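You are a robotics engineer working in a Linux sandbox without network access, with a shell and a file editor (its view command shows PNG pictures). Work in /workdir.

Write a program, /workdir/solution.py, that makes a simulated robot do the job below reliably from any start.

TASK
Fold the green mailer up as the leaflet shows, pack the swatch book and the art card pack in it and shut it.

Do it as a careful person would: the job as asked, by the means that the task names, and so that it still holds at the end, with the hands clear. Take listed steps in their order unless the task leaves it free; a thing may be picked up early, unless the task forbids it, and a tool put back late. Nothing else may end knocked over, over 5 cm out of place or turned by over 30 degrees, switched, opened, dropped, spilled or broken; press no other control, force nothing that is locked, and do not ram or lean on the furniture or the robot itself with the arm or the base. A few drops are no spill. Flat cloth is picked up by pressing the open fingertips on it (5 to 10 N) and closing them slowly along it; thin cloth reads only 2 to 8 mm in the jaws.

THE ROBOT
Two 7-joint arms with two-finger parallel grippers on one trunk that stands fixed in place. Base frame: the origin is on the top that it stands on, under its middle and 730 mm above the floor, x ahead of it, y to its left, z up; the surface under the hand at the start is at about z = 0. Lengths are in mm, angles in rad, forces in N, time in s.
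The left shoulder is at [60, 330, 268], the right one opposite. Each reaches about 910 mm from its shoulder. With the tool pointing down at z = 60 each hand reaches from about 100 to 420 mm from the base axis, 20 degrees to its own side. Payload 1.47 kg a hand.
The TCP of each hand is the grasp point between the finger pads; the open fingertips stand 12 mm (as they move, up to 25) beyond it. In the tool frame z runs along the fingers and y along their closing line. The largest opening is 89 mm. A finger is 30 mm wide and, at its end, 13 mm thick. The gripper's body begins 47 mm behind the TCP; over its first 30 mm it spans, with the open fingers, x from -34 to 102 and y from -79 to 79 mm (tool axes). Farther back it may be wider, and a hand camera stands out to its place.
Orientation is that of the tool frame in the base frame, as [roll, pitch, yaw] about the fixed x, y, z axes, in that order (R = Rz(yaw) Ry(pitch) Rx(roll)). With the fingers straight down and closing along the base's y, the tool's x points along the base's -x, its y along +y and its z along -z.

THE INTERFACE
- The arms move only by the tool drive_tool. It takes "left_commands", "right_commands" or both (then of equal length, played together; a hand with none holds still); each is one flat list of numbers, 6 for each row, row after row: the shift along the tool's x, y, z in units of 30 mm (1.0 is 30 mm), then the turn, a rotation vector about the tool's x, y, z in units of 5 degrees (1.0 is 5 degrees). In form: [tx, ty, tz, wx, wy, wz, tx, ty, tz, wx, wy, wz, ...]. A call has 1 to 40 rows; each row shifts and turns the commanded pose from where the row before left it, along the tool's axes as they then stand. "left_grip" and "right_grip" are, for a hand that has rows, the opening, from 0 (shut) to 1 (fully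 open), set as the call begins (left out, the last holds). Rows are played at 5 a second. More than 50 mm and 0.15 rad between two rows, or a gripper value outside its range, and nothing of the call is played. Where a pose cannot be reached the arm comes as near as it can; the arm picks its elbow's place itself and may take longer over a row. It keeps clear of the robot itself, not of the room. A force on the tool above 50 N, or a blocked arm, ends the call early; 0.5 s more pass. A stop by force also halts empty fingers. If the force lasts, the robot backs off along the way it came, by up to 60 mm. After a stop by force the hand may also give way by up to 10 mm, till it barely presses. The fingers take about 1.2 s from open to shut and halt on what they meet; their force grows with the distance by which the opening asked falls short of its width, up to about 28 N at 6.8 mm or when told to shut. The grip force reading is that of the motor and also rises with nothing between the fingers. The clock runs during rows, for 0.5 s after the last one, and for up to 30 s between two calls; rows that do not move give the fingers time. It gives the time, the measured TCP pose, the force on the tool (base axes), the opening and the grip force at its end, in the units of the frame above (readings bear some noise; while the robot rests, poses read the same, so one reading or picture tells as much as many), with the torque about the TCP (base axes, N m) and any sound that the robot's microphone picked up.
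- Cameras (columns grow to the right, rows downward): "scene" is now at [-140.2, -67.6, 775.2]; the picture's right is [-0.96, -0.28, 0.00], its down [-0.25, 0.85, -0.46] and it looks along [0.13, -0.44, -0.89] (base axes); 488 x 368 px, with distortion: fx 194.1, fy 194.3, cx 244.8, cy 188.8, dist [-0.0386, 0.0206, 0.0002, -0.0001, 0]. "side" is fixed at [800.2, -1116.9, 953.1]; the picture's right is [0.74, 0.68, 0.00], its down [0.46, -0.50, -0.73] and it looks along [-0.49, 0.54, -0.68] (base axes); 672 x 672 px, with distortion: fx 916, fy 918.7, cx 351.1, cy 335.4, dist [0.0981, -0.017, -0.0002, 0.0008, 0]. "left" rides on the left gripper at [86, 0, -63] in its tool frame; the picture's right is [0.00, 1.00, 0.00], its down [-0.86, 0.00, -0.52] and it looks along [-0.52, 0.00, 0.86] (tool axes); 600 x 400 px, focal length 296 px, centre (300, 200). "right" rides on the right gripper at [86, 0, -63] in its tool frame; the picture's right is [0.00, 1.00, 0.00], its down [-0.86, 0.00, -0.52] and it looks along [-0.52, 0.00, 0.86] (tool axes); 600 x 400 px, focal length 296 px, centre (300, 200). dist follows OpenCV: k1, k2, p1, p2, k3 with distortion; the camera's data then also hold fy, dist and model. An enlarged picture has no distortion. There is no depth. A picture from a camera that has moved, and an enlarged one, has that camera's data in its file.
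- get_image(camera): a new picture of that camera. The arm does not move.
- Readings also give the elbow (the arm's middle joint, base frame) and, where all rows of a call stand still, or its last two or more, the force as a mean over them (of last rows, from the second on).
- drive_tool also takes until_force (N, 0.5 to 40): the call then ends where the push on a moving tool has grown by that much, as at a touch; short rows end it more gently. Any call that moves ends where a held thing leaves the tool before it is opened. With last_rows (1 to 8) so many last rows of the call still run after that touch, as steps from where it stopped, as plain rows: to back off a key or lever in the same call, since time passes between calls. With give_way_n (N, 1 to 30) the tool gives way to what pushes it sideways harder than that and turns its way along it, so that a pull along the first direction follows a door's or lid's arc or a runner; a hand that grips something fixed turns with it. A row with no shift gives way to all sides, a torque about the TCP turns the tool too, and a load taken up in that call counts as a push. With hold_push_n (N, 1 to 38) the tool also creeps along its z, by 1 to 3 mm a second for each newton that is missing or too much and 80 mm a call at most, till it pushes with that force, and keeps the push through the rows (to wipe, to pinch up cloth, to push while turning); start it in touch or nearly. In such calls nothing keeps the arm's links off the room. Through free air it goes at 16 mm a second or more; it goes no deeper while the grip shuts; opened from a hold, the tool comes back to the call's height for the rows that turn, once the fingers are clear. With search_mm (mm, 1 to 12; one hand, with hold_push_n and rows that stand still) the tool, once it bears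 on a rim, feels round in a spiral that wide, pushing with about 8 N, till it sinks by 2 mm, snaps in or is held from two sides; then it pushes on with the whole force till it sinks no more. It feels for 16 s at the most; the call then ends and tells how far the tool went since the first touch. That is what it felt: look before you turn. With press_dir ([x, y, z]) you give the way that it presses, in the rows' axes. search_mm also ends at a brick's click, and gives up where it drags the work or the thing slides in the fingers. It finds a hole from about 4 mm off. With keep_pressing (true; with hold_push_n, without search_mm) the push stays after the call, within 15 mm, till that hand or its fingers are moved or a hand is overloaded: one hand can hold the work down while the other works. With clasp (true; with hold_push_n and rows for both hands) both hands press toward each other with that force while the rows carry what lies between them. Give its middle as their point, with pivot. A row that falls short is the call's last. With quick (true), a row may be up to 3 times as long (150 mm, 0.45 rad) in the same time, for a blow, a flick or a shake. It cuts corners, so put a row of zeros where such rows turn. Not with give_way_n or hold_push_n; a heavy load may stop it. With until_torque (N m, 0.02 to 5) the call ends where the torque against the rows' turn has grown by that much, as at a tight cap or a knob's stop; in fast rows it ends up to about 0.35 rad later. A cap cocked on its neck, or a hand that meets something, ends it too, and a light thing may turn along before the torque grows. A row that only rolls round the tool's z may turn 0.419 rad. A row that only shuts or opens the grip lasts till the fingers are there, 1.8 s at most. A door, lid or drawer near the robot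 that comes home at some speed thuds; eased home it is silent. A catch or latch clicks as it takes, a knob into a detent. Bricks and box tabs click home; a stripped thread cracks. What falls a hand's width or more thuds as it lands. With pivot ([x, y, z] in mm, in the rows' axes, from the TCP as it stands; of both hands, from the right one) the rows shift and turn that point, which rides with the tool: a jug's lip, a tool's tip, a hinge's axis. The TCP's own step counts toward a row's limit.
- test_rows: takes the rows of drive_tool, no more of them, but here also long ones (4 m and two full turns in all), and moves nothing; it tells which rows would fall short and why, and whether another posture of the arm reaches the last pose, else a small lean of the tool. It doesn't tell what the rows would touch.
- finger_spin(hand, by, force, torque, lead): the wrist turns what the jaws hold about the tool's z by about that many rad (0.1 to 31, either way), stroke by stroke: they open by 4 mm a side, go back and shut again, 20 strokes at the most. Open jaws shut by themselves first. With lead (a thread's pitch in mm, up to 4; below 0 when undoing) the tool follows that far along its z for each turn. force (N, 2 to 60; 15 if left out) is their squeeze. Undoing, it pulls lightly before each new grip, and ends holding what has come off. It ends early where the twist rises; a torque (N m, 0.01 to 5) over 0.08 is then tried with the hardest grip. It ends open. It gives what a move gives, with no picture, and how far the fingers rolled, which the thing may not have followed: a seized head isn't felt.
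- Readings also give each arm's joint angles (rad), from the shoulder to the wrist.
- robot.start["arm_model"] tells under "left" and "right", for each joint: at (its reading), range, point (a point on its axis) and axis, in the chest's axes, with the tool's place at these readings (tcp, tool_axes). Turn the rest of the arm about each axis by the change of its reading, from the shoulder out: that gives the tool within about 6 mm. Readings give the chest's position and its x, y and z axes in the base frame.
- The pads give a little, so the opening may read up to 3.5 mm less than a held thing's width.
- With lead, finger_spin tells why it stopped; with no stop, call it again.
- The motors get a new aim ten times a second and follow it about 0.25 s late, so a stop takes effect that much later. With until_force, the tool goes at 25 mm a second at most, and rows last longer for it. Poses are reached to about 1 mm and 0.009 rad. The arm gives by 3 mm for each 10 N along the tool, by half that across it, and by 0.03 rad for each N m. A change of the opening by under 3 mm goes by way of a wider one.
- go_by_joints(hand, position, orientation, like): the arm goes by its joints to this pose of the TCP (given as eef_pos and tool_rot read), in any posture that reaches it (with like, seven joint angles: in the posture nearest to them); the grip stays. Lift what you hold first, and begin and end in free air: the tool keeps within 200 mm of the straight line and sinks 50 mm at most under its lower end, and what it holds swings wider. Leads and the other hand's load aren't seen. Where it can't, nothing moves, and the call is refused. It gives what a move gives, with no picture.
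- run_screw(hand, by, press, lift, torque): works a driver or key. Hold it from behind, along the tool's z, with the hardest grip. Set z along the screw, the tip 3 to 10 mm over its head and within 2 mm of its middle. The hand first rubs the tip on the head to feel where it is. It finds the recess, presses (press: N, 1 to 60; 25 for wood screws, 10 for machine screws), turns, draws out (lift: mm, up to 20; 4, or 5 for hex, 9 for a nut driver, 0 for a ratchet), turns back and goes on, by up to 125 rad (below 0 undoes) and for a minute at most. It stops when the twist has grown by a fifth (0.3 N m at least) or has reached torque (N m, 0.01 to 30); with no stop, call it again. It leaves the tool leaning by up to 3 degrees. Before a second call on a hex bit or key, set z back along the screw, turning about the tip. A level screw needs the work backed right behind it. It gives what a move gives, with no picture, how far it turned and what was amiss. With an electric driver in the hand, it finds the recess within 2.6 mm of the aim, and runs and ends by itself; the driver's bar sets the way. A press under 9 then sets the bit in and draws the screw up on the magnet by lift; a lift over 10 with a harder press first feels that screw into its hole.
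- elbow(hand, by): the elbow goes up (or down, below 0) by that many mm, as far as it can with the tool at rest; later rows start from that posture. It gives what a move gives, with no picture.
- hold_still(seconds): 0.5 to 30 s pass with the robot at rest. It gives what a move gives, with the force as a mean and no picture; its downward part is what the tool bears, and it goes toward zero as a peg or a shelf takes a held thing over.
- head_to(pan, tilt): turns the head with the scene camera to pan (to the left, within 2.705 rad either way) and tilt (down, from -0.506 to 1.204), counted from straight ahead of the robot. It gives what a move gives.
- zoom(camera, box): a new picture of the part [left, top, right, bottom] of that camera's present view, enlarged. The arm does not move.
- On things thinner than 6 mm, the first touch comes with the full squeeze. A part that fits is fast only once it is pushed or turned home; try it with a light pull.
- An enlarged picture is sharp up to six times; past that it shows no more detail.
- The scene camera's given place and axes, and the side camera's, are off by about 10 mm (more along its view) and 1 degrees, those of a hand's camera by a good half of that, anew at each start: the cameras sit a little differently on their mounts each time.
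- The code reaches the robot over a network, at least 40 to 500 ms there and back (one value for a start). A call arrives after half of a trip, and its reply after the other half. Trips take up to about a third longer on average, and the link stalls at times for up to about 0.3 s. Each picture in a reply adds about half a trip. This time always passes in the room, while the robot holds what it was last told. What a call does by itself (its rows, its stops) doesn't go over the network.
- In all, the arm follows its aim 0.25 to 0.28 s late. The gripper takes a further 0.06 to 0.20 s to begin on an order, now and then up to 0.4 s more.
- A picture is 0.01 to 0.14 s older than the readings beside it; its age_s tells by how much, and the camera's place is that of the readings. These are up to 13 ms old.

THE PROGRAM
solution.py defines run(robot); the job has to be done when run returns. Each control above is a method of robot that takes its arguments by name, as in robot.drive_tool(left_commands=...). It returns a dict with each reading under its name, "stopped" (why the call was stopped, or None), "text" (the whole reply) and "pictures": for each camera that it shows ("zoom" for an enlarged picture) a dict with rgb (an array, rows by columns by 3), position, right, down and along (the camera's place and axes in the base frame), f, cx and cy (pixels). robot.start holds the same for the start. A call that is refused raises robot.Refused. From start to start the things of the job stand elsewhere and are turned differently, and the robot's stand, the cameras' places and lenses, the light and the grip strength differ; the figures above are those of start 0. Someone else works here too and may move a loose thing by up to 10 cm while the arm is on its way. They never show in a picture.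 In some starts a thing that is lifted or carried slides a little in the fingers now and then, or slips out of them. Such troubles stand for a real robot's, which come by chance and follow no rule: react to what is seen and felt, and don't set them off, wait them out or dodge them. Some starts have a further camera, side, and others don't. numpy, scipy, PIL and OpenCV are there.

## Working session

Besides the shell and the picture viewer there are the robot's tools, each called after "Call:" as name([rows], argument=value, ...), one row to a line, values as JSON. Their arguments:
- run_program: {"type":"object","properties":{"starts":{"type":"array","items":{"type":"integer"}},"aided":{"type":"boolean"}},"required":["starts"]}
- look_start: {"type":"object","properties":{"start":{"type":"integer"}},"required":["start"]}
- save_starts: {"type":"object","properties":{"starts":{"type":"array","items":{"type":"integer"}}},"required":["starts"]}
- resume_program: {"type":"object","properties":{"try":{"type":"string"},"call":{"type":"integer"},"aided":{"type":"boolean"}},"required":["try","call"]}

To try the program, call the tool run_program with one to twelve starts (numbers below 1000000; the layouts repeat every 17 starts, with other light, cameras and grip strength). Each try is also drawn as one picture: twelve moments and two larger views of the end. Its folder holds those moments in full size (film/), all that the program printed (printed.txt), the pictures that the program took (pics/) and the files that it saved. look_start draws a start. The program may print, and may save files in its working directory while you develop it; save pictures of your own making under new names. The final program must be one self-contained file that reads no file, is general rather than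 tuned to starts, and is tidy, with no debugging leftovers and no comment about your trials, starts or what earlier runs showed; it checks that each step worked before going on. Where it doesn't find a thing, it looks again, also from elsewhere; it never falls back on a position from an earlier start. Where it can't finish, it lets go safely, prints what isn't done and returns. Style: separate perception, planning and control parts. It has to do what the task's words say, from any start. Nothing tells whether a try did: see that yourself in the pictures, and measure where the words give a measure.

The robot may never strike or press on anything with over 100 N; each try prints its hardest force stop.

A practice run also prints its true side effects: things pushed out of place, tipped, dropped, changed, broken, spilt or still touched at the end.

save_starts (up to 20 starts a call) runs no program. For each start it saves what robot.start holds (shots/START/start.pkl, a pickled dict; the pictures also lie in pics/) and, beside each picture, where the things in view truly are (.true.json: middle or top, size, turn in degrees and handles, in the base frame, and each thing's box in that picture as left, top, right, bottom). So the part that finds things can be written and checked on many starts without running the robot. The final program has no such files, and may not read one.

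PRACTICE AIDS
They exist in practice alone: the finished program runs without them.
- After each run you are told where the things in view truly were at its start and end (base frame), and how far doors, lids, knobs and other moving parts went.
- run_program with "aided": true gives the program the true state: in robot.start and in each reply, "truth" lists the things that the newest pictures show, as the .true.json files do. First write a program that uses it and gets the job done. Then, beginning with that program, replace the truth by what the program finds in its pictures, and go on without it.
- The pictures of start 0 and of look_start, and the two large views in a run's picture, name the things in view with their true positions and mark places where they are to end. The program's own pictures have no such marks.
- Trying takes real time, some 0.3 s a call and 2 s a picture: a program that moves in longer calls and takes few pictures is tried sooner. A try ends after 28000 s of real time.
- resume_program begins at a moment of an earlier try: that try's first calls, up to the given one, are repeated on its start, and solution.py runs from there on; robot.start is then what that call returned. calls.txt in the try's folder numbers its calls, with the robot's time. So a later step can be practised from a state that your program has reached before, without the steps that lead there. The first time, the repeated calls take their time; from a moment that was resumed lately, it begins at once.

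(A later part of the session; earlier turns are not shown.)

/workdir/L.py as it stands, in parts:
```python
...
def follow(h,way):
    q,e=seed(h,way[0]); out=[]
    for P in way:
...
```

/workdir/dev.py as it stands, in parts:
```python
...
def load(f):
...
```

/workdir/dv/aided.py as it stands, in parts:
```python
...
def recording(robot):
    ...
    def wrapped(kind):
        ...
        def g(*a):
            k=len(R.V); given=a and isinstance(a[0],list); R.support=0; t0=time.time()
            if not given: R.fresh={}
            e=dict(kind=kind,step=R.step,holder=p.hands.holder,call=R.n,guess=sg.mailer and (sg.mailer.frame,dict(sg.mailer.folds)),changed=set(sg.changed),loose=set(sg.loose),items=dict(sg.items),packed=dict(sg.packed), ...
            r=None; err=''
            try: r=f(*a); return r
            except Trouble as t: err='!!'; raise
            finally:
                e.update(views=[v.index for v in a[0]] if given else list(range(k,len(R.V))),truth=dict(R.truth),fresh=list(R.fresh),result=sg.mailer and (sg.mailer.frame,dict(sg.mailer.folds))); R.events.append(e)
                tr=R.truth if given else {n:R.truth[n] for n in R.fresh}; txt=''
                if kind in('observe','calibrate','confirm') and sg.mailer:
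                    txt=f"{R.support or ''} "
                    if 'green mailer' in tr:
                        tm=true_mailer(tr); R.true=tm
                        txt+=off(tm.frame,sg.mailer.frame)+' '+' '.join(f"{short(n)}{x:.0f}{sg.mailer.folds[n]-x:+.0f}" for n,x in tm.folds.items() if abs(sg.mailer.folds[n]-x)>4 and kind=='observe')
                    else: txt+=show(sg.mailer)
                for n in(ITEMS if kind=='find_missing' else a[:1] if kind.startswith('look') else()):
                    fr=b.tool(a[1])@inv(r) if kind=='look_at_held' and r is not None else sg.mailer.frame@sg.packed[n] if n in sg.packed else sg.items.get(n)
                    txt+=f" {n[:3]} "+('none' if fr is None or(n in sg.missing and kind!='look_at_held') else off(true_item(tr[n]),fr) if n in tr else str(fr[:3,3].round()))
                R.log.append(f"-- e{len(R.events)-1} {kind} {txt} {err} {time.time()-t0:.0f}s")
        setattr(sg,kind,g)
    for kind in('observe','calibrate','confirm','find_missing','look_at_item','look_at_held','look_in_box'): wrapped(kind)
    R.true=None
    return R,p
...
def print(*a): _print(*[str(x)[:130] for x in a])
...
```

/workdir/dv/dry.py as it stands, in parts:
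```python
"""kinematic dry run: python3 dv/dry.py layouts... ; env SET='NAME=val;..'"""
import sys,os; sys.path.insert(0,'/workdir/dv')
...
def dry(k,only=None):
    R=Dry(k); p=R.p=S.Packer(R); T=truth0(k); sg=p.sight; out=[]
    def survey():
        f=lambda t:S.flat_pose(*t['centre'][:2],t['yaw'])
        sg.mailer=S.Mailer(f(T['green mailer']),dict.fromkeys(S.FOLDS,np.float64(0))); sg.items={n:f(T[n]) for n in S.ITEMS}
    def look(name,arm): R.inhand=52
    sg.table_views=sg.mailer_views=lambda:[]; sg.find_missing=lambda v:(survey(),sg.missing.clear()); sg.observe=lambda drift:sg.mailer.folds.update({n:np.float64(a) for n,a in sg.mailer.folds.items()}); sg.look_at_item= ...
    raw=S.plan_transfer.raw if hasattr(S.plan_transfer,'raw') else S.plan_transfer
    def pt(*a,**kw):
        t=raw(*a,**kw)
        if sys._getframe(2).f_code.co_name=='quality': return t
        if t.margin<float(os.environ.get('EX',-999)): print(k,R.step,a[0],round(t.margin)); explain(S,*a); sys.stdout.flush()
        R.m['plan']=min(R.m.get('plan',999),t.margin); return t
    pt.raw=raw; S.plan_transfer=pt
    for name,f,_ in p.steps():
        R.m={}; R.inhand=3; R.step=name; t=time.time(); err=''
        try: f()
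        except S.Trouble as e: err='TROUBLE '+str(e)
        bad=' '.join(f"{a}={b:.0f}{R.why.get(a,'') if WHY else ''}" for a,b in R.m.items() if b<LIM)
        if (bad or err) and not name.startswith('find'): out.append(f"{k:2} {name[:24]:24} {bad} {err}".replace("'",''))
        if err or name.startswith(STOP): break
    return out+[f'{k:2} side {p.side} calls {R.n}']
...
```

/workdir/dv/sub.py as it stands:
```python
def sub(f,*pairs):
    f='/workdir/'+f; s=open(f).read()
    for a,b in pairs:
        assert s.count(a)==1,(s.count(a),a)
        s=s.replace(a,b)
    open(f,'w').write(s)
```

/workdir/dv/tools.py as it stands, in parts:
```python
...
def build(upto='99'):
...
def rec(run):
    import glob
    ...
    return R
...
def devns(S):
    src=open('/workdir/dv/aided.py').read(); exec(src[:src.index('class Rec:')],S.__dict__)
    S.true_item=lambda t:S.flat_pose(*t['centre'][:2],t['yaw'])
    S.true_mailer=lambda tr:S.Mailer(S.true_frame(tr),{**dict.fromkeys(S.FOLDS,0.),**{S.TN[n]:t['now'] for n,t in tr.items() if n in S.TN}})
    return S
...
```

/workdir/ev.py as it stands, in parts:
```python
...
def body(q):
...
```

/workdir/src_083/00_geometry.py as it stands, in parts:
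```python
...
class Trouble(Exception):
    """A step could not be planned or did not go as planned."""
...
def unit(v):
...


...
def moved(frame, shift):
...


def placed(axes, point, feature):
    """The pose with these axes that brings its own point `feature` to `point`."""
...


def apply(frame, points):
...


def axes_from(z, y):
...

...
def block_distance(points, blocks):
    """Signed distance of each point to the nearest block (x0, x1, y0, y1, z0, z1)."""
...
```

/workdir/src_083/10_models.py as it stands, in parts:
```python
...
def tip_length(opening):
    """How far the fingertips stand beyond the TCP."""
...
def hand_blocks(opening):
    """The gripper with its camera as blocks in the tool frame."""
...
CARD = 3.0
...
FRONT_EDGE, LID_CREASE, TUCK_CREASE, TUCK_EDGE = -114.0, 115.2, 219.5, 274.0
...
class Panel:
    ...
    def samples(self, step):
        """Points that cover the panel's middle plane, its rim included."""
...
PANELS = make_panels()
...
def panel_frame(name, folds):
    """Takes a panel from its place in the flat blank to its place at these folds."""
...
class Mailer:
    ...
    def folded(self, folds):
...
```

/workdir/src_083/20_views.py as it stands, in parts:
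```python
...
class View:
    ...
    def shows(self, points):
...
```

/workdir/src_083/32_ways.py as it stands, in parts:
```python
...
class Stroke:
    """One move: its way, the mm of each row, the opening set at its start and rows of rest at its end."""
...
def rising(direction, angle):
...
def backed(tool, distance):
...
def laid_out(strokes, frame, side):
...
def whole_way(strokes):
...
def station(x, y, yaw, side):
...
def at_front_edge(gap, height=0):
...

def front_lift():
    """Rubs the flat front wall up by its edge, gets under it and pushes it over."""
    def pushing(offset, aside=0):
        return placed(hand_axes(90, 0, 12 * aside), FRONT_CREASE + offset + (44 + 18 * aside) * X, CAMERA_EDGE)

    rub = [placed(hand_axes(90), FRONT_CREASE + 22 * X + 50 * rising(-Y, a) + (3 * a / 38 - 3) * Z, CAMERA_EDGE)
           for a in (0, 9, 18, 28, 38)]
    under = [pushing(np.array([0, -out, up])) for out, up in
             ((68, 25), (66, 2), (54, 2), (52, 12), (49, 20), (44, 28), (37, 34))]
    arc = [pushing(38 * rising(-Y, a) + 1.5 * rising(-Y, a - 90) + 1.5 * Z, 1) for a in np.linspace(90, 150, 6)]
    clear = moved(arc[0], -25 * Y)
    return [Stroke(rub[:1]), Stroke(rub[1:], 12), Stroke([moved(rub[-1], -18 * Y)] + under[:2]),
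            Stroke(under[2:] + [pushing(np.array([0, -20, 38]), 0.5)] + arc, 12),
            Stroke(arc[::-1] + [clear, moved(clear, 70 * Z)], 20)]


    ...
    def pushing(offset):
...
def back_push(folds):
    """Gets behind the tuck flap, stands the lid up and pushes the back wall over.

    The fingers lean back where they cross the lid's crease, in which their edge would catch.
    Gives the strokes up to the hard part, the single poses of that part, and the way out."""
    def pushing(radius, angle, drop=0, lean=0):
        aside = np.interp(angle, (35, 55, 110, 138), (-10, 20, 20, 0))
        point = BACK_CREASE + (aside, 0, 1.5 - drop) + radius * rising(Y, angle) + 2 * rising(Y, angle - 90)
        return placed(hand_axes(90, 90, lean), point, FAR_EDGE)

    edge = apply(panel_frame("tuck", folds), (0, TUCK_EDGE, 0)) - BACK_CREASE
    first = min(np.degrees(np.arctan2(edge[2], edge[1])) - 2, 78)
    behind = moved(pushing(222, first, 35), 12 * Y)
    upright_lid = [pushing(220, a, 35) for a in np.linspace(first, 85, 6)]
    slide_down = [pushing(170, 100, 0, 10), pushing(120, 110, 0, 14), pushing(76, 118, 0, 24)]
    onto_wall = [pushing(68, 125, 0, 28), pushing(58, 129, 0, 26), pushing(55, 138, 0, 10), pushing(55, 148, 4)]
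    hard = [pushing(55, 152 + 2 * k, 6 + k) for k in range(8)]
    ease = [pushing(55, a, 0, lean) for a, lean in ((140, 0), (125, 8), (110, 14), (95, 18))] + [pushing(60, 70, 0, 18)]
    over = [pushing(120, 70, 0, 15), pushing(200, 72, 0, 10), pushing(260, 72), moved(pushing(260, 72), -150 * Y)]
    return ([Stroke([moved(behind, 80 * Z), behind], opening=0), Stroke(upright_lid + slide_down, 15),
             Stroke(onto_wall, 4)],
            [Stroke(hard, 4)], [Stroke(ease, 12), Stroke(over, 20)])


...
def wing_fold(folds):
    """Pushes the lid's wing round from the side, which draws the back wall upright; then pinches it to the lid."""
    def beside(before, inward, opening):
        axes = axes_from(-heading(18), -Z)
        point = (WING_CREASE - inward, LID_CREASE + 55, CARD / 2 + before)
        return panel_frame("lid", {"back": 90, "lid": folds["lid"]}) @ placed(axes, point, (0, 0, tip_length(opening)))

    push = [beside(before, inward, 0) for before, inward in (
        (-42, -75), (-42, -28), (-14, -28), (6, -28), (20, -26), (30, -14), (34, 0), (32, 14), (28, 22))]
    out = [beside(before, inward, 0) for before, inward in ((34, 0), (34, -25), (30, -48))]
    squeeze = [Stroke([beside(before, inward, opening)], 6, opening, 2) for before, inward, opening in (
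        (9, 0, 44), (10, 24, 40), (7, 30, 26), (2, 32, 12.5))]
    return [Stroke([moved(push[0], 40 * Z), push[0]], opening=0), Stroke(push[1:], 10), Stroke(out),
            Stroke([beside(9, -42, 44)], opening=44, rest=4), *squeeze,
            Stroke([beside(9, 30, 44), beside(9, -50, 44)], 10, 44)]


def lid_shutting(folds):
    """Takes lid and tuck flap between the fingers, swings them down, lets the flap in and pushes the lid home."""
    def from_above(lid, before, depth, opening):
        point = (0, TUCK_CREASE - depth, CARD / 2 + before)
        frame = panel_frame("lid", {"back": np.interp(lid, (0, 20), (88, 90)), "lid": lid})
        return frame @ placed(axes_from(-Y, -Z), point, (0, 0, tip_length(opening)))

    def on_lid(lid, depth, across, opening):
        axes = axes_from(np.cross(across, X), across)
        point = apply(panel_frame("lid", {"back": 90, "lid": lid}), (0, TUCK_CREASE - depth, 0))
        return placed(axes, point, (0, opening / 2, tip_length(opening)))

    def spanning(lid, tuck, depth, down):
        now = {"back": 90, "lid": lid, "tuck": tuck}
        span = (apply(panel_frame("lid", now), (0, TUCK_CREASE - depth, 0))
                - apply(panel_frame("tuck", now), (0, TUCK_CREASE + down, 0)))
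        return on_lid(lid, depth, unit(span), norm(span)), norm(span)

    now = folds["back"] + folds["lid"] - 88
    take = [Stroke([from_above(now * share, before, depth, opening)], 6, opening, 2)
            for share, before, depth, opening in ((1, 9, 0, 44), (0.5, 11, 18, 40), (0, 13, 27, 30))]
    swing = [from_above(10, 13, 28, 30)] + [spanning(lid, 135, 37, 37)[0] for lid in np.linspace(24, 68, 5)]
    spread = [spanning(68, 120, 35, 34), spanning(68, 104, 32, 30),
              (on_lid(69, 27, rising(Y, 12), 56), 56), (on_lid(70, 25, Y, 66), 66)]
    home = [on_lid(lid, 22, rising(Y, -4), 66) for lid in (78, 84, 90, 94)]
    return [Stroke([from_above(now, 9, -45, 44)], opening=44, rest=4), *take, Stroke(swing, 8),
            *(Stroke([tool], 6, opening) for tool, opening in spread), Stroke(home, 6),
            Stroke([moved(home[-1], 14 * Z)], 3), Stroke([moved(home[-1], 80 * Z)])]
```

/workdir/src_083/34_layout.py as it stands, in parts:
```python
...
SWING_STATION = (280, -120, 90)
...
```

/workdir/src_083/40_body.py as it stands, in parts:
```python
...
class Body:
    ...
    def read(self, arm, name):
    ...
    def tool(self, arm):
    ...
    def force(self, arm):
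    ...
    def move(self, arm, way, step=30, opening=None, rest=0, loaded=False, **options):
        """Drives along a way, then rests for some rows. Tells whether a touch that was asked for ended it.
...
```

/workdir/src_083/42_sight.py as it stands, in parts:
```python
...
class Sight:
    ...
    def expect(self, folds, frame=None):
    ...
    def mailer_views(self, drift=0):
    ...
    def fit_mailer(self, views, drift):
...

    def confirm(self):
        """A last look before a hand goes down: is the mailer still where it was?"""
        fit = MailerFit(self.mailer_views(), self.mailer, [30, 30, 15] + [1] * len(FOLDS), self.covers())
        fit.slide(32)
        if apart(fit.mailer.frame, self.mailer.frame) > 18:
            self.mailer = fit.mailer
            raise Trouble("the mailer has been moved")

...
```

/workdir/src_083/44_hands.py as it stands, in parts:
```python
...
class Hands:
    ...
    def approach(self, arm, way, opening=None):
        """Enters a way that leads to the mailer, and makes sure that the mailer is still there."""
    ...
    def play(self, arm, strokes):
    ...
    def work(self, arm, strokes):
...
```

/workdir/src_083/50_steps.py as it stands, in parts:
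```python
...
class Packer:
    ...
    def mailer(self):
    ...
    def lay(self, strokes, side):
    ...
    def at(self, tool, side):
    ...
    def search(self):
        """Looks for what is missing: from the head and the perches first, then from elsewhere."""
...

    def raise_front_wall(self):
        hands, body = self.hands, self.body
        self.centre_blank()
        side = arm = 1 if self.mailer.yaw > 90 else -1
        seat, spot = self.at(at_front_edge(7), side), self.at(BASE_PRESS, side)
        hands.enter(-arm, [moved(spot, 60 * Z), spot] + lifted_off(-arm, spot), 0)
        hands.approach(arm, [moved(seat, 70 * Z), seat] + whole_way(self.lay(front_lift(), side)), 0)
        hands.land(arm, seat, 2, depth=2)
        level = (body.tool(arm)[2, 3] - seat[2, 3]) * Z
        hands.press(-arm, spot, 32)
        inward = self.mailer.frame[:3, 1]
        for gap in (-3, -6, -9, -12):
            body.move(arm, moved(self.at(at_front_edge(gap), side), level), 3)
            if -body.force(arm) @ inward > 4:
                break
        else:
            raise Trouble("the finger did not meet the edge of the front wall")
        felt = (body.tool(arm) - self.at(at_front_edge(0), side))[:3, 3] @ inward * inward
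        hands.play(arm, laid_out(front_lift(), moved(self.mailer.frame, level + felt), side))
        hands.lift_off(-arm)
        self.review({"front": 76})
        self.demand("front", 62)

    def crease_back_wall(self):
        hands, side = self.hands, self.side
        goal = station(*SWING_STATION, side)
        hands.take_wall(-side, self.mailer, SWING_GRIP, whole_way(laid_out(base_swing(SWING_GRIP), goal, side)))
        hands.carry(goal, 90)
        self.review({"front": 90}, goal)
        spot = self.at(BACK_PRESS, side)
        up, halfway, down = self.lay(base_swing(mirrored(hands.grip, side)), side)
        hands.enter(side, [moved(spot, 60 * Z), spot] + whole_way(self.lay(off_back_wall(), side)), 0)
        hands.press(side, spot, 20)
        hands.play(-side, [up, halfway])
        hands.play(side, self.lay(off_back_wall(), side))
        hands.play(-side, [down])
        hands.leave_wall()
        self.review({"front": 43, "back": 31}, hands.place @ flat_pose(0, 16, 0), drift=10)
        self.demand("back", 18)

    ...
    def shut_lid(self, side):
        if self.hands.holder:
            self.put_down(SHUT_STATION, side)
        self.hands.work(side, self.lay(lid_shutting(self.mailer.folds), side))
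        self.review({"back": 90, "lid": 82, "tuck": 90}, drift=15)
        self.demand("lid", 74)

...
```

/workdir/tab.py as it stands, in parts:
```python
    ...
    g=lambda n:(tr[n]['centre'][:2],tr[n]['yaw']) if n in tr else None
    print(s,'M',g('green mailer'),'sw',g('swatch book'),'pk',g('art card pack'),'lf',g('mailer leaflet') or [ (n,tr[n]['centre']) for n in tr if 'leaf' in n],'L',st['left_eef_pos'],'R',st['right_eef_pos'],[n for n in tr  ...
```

```bash
cd /workdir && export OMP_NUM_THREADS=1 OPENBLAS_NUM_THREADS=1 && python3 - <<'E'
import sys,pickle; sys.path.insert(0,'dv')
R=pickle.load(open('runs/083_start22/rec.pkl','rb')); last=None
for i,e in enumerate(R['events']):
    t=e['truth'].get('mailer leaflet')
    if t and t['centre']!=last: print(i,e['step'],e['call'],t['centre'],t['yaw'],t.get('size')); last=t['centre']
from sub import sub
src=open('src/32_ways.py').read()
a=src.index('def lid_shutting')
src=src[:a]+'''def on_lid(lid, depth, across, opening):
    """One fingertip on the lid, this far from the tuck flap's crease, and the other one before it."""
    axes = axes_from(np.cross(across, X), across)
    point = apply(panel_frame("lid", {"back": 90, "lid": lid}), (0, TUCK_CREASE - depth, 0))
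    return placed(axes, point, (0, opening / 2, tip_length(opening)))


def spanning(lid, tuck, depth=37, down=37):
    """The pose and the opening that put one fingertip on the lid and the other on the tuck flap."""
    folds = {"back": 90, "lid": lid, "tuck": tuck}
    span = (apply(panel_frame("lid", folds), (0, TUCK_CREASE - depth, 0))
            - apply(panel_frame("tuck", folds), (0, TUCK_CREASE + down, 0)))
    return on_lid(lid, depth, unit(span), norm(span)), norm(span)


def lid_swing(folds):
    """Takes lid and tuck flap between the fingers and swings them down.

    On an upright lid the fingers are pushed down over the flap. On a leaning one that would shove the box away,
    so there they close on it."""
    def from_above(lid, before, depth, opening):
        point = (0, TUCK_CREASE - depth, CARD / 2 + before)
        frame = panel_frame("lid", {"back": np.interp(lid, (0, 20), (88, 90)), "lid": lid})
        return frame @ placed(axes_from(-Y, -Z), point, (0, 0, tip_length(opening)))

    now = folds["back"] + folds["lid"] - 88
    if now < 25:
        take = [Stroke([from_above(now, 9, -45, 44)], opening=44, rest=4)]
        take += [Stroke([from_above(now, before, depth, opening)], 6, opening, 2)
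                 for before, depth, opening in ((9, 0, 44), (11, 18, 40), (13, 27, 30))]
    else:
        stages = [spanning(now - 2, tuck) for tuck in np.linspace(min(folds["tuck"], 85), 135, 7)]
        take = [Stroke([backed(stages[0][0], 55)], opening=stages[0][1], rest=4)]
        take += [Stroke([tool], 6, opening, 1) for tool, opening in stages]
    swing = [from_above(10, 13, 28, 30)] * (now < 10) + [spanning(lid, 135)[0] for lid in (24, 35, 46, 57) if lid > now]
    return take + [Stroke(swing + [spanning(64, 135)[0]], 8)]


def lid_home():
    """Lowers the tuck flap behind the front wall, lets it spring against that, and pushes the lid home."""
    spread = [spanning(71, 135), spanning(71, 120, 35, 32), spanning(71, 102, 32, 27),
              (on_lid(72, 27, rising(Y, 12), 56), 56), (on_lid(73, 25, Y, 66), 66)]
    home = [on_lid(lid, 22, rising(Y, -4), 66) for lid in (78, 84, 90, 94)]
    return [*(Stroke([tool], 6, opening) for tool, opening in spread), Stroke(home, 6),
            Stroke([moved(home[-1], 14 * Z)], 3), Stroke([moved(home[-1], 80 * Z)])]


'''
open('src/32_ways.py','w').write(src)
sub('src/32_ways.py',("for k in range(8)]","for k in range(5)]"),("(2, 32, 12.5)","(2, 32, 11.5)"))
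sub('src/50_steps.py',("""        self.hands.work(side, self.lay(lid_shutting(self.mailer.folds), side))
""","""        swing = self.lay(lid_swing(self.mailer.folds), side)
        self.hands.approach(side, whole_way(swing + self.lay(lid_home(), side)), swing[0].opening)
        self.hands.play(side, swing)
        self.sight.follow({"back": 90, "lid": 61, "tuck": 135}, 20)
        self.hands.play(side, self.lay(lid_home(), side))
"""))
sub('src/42_sight.py',("""    def confirm(self):
""","""    def follow(self, folds, drift):
        \"\"\"Takes over how far the mailer has slid while a hand is at work on it, if enough of it shows.\"\"\"
        self.expect(folds)
        fit = self.fit_mailer(self.mailer_views(drift), drift)
        if fit.support > 0.6:
            self.mailer = fit.mailer

    def confirm(self):
"""))
sub('dv/aided.py',("in('observe','calibrate','confirm') and","in('observe','calibrate','confirm','follow') and"),("and kind=='observe')","and kind in('observe','follow'))"),("for kind in('observe',","for kind in('follow','observe',"))
sub('dv/dry.py',("sg.confirm=lambda:None;","sg.confirm=sg.follow=lambda *a:None;"))
from tools import *
import numpy as np
S=build('59')
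m=S.Mailer(np.eye(4)).folded({'front':87})
wall=S.apply(S.panel_frame('front',m.folds),S.PANELS['front'].samples(2))
for st in S.lid_swing({'back':91,'lid':47,'tuck':63})+S.lid_home():
    T=st.way[-1]; o=st.opening or o
    print(round(o),T[:3,3].round(),T[:3,2].round(2),round(S.block_distance(S.apply(S.inv(T),wall),S.hand_blocks(o)).min()-1.5))
E
```

```text
0 find the mailer and the things 13 [491.0, 11.0, 133.0] -97.0 [420.0, 193.0, 265.0]
38 fold the left ears in 399 [504.0, 12.0, 133.0] -94.0 [420.0, 193.0, 265.0]
65 [  0. -13. 188.] [ 0.   -0.18 -0.98] 112
65 [  0. -23. 134.] [ 0.   -0.18 -0.98] 58
61 [  0. -24. 132.] [ 0.   -0.08 -1.  ] 51
56 [  0. -23. 130.] [ 0.    0.03 -1.  ] 44
50 [  0. -23. 128.] [ 0.    0.13 -0.99] 39
44 [  0. -22. 127.] [ 0.    0.23 -0.97] 36
38 [  0. -21. 125.] [ 0.    0.33 -0.94] 37
31 [  0. -20. 125.] [ 0.    0.43 -0.9 ] 39
31 [  0. -34. 102.] [ 0.    0.66 -0.75] 14
31 [  0. -38.  91.] [ 0.    0.75 -0.66] 5
36 [  0. -40.  95.] [ 0.   0.6 -0.8] 2
40 [  0. -42. 100.] [ 0.    0.44 -0.9 ] 5
56 [  0. -51. 103.] [ 0.    0.21 -0.98] 21
66 [  0. -54. 107.] [ 0.  0. -1.] 38
66 [  0. -60.  80.] [ 0.   -0.07 -1.  ] 27
66 [  0. -60.  94.] [ 0.   -0.07 -1.  ] 29
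66 [  0. -60. 160.] [ 0.   -0.07 -1.  ] 81
```

```bash
cd /workdir && python3 - <<'E'
import sys,pickle; sys.path.insert(0,'dv')
from sub import sub
sub('src/32_ways.py',("spanning(71, 120, 35, 32), spanning(71, 102, 32, 27)","spanning(70, 120, 35, 32), spanning(71, 102, 32, 27)"))
R=pickle.load(open('runs/083_start22/rec.pkl','rb'))
print([(i,e['call']) for i,e in enumerate(R['events']) if 'mailer leaflet' in e['fresh']])
E
awk '$1>=388 && $1<=410' runs/083_start22/log.txt | grep -v "^[-=]" | cut -c1-100; grep -c . runs/083_start22/log.txt; awk '$1>=195 && $1<=400' runs/083_start22/log.txt | grep -v "^[-=]" | python3 -c "
import sys,re
for l in sys.stdin:
    m=re.search(r' ([lr]) p\[(-?\d+), (-?\d+), (-?\d+)\].*F\[(-?\d+), (-?\d+), (-?\d+)\]\[(-?\d+), (-?\d+), (-?\d+)\]',l)
    if m and int(m[2])>355 and int(m[4])<200: print(l[:100].strip())"
```

```text
[(0, 13), (1, 13), (2, 15), (3, 17), (4, 21), (5, 26), (6, 32), (7, 34), (8, 38), (9, 43), (11, 62), (12, 67), (13, 75), (15, 93), (16, 98), (17, 106), (19, 119), (20, 124), (21, 132), (22, 144), (23, 146), (24, 154), (25, 161), (26, 180), (27, 185), (28, 190), (29, 207), (31, 275), (32, 283), (38, 399), (39, 405), (45, 509), (50, 533), (51, 536), (52, 541), (53, 543), (54, 546), (56, 555), (57, 558), (58, 563), (62, 600), (66, 630), (68, 650), (70, 667)]
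388  roll the right drive r p[239, -53, 151] w0 F[0, 0, 0][1, 0, 0]   | ba90 ir86 or90 tr93
390  roll the right go_by r p[359, -188, 380] w0 F[1, 0, 0][0, -1, 0]  
393  fold the left  drive l p[293, 52, 52] w3 F[1, 0, 0][0, -1, -1]   | ba90 ir86 tr93 bel-35
395  fold the left  drive l p[292, 52, 52] w44 F[1, 0, 0][1, 0, 0]   | ba90 ir86 tr93 bel-35
397  fold the left  drive l p[325, 62, 136] w44 F[1, 0, -1][0, 0, 0]   | ba90 tr93 bel-35
399  fold the left  go_by l p[359, 188, 381] w44 F[1, 0, 1][0, 0, 0]  
403  fold the left  go_by r p[326, -60, 149] w0 F[0, 0, 0][0, 0, 1]  
404  fold the left  drive r p[326, -61, 133] w46 F[0, 0, 0][0, 0, -1]   | ba90 ber90 ir86 or90 tr93
408  fold the left  drive r p[292, -51, 49] w50 F[-1, 0, 0][1, 0, 0]   | ba90 ber90 ir86 or90 tr93
410  fold the left  drive r p[292, -51, 49] w3 F[0, 0, 0][1, 0, 0]   | ba90 ber90 ir86 or90 tr93
490
205  crease the bac drive l p[373, 185, 133] w44 F[0, 1, 1][-1, 1, 0]
261  stand the long go_by r p[387, 100, 130] w0 F[-2, 1, 24][0, 0, 0]
262  stand the long drive r p[386, 100, 110] w0 F[-2, 1, 23][0, 0, 1]   | bel-41
264  stand the long drive r p[385, 102, 51] w0 F[-3, 0, 23][-1, 0, 1]   | ba97 bel-41
268  stand the long drive r p[360, 101, 135] w0 F[-2, 0, 24][0, 0, 0]   | bel-41
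282  fold the right drive l p[366, 180, 132] w50 F[0, 0, 0][0, 0, 0]   | ba92 bel-41
307  fold the right drive r p[362, -61, 46] w0 F[-1, -1, 5][0, 0, 0]   | ba81 ber92 bel-35
```

```bash
cd /workdir && export OMP_NUM_THREADS=1 OPENBLAS_NUM_THREADS=1 && python3 - <<'E'
import sys; sys.path.insert(0,'dv')
from sub import sub
sub('src/50_steps.py',
("""    def raise_front_wall(self):
""","""    def feel_front_edge(self, arm, level):
        \"\"\"Slides a finger along the table to the flat front wall. Tells how far from where it was seen it is felt.\"\"\"
        inward = self.mailer.frame[:3, 1]
        for gap in (-3, -6, -9, -12):
            self.body.move(arm, moved(self.at(at_front_edge(gap), arm), level), 3)
            if -self.body.force(arm) @ inward > 4:
                return (self.body.tool(arm) - self.at(at_front_edge(0), arm))[:3, 3] @ inward * inward
        raise Trouble("the finger did not meet the edge of the front wall")

    def raise_front_wall(self):
"""),
("""        inward = self.mailer.frame[:3, 1]
        for gap in (-3, -6, -9, -12):
            body.move(arm, moved(self.at(at_front_edge(gap), side), level), 3)
            if -body.force(arm) @ inward > 4:
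                break
        else:
            raise Trouble("the finger did not meet the edge of the front wall")
        felt = (body.tool(arm) - self.at(at_front_edge(0), side))[:3, 3] @ inward * inward
        hands.play(arm, laid_out(front_lift(), moved(self.mailer.frame, level + felt), side))
""","""        is_flat = self.mailer.folds["front"] < 10
        felt = self.feel_front_edge(arm, level) if is_flat else 0
        hands.play(arm, laid_out(front_lift(is_flat), moved(self.mailer.frame, level + felt), side))
"""),
("whole_way(self.lay(front_lift(), side))","whole_way(self.lay(front_lift(True), side))"),
("""        hands, side = self.hands, self.side
        goal = station(*SWING_STATION, side)
""","""        hands, side = self.hands, self.side
        if self.mailer.folds["back"] > 18:
            return
        if self.mailer.folds["front"] < 58:
            self.raise_front_wall()
        goal = station(*SWING_STATION, side)
"""))
sub('src/32_ways.py',("""def front_lift():
    \"\"\"Rubs the flat front wall up by its edge, gets under it and pushes it over.\"\"\"""","""def front_lift(is_flat):
    \"\"\"Rubs the front wall up by its edge if it lies flat, gets under it and pushes it over.\"\"\""""),
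("""    return [Stroke(rub[:1]), Stroke(rub[1:], 12), Stroke([moved(rub[-1], -18 * Y)] + under[:2]),
            Stroke(under[2:] + [pushing(np.array([0, -20, 38]), 0.5)] + arc, 12),
            Stroke(arc[::-1] + [clear, moved(clear, 70 * Z)], 20)]
""","""    rubbing = [Stroke(rub[:1]), Stroke(rub[1:], 12), Stroke([moved(rub[-1], -18 * Y)])] if is_flat else []
    return rubbing + [Stroke(under[:2]), Stroke(under[2:] + [pushing(np.array([0, -20, 38]), 0.5)] + arc, 12),
                      Stroke(arc[::-1] + [clear, moved(clear, 70 * Z)], 20)]
"""))
E
grep -h "WIDE4[7-9]\|WIDE[5-9]\|DEV[1-9]" runs/083_*/log.txt | grep -v "put the\|bring\|find the\|pack the" | cut -c1-110 | head; grep -H "WIDE4[7-9]\|WIDE[5-9]\|DEV[1-9]" runs/083_*/log.txt | grep "put the\|bring\|find the\|pack the" | sed 's/runs.083_//; s/.log.txt//; s/\[[-0-9., ]*\] / /' | cut -c1-90 | head -12
(SET='EAR_STATION=(213,25,52)' STOP='fold the left ears' LIM=6 python3 dv/dry.py 6 2>&1 | cut -c1-150 | grep "ears\|side" & LIM=6 python3 dv/dry.py 7 | cut -c1-150 | tail -6; wait)
```

```text
start0:47 WIDE476 bring the blan drive r p[277, -322, 30] w0 F[0, 0, 0][1, 0, 4]  
start0:48 WIDE475 bring the blan drive r p[350, -318, 111] w0 F[0, 1, 0][0, -1, 1]  
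start0:49 WIDE482 bring the blan drive r p[350, -320, 151] w0 F[-1, 0, 0][1, 0, -1]  
start22:543 WIDE475 pack the art c drive r p[256, -366, 60] w72 F[0, -1, 0][0, 0, 0]  
start22:545 WIDE472 pack the art c drive r p[256, -366, 31] w72 F[0, 0, 0][0, 0, 0]  
start22:546 WIDE472 pack the art c drive r p[256, -366, 31] w55 F[0, 0, 0][0, -1, 1]  
 6 put the things aside     wide=-24r[317,-279,141] 
 6 fold the right ears in   plan=-17 leaf=-4r[350,-60,45] 
 6 fold the left ears in    leaf=-1l[348,63,47] 
 6 side -1 calls 170multiprocessing.pool.RemoteTraceback: 
"""
Traceback (most recent call last):
  File "/workdir/dv/dry.py", line 55, in dry
    try: f()
         ~^^
  File "/tmp/S.py", line 2446, in shut_lid
    swing = self.lay(lid_swing(self.mailer.folds), side)
                     ~~~~~~~~~^^^^^^^^^^^^^^^^^^^
  File "/tmp/S.py", line 1384, in lid_swing
    swing = [from_above(10, 13, 28, 30)] * (now < 10) + [spanning(lid, 135)[0] for lid in (24, 35, 46, 57) if lid > now]
            ~~~~~~~~~~~~~~~~~~~~~~~~~~~~~^~~~~~~~~~~~
TypeError: can't multiply sequence by non-int of type 'numpy.bool'
"""

The above exception was the direct cause of the following exception:

Traceback (most recent call last):
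  File "/workdir/dv/dry.py", line 65, in <module>
    for o in P.map(dry,[int(a) for a in sys.argv[1:]] or range(17)): print('\n'.join(o))
             ~~~~~^^^^^^^^^^^^^^^^^^^^^^^^^^^^^^^^^^^^^^^^^^^^^^^^^
TypeError: can't multiply sequence by non-int of type 'numpy.bool'
```

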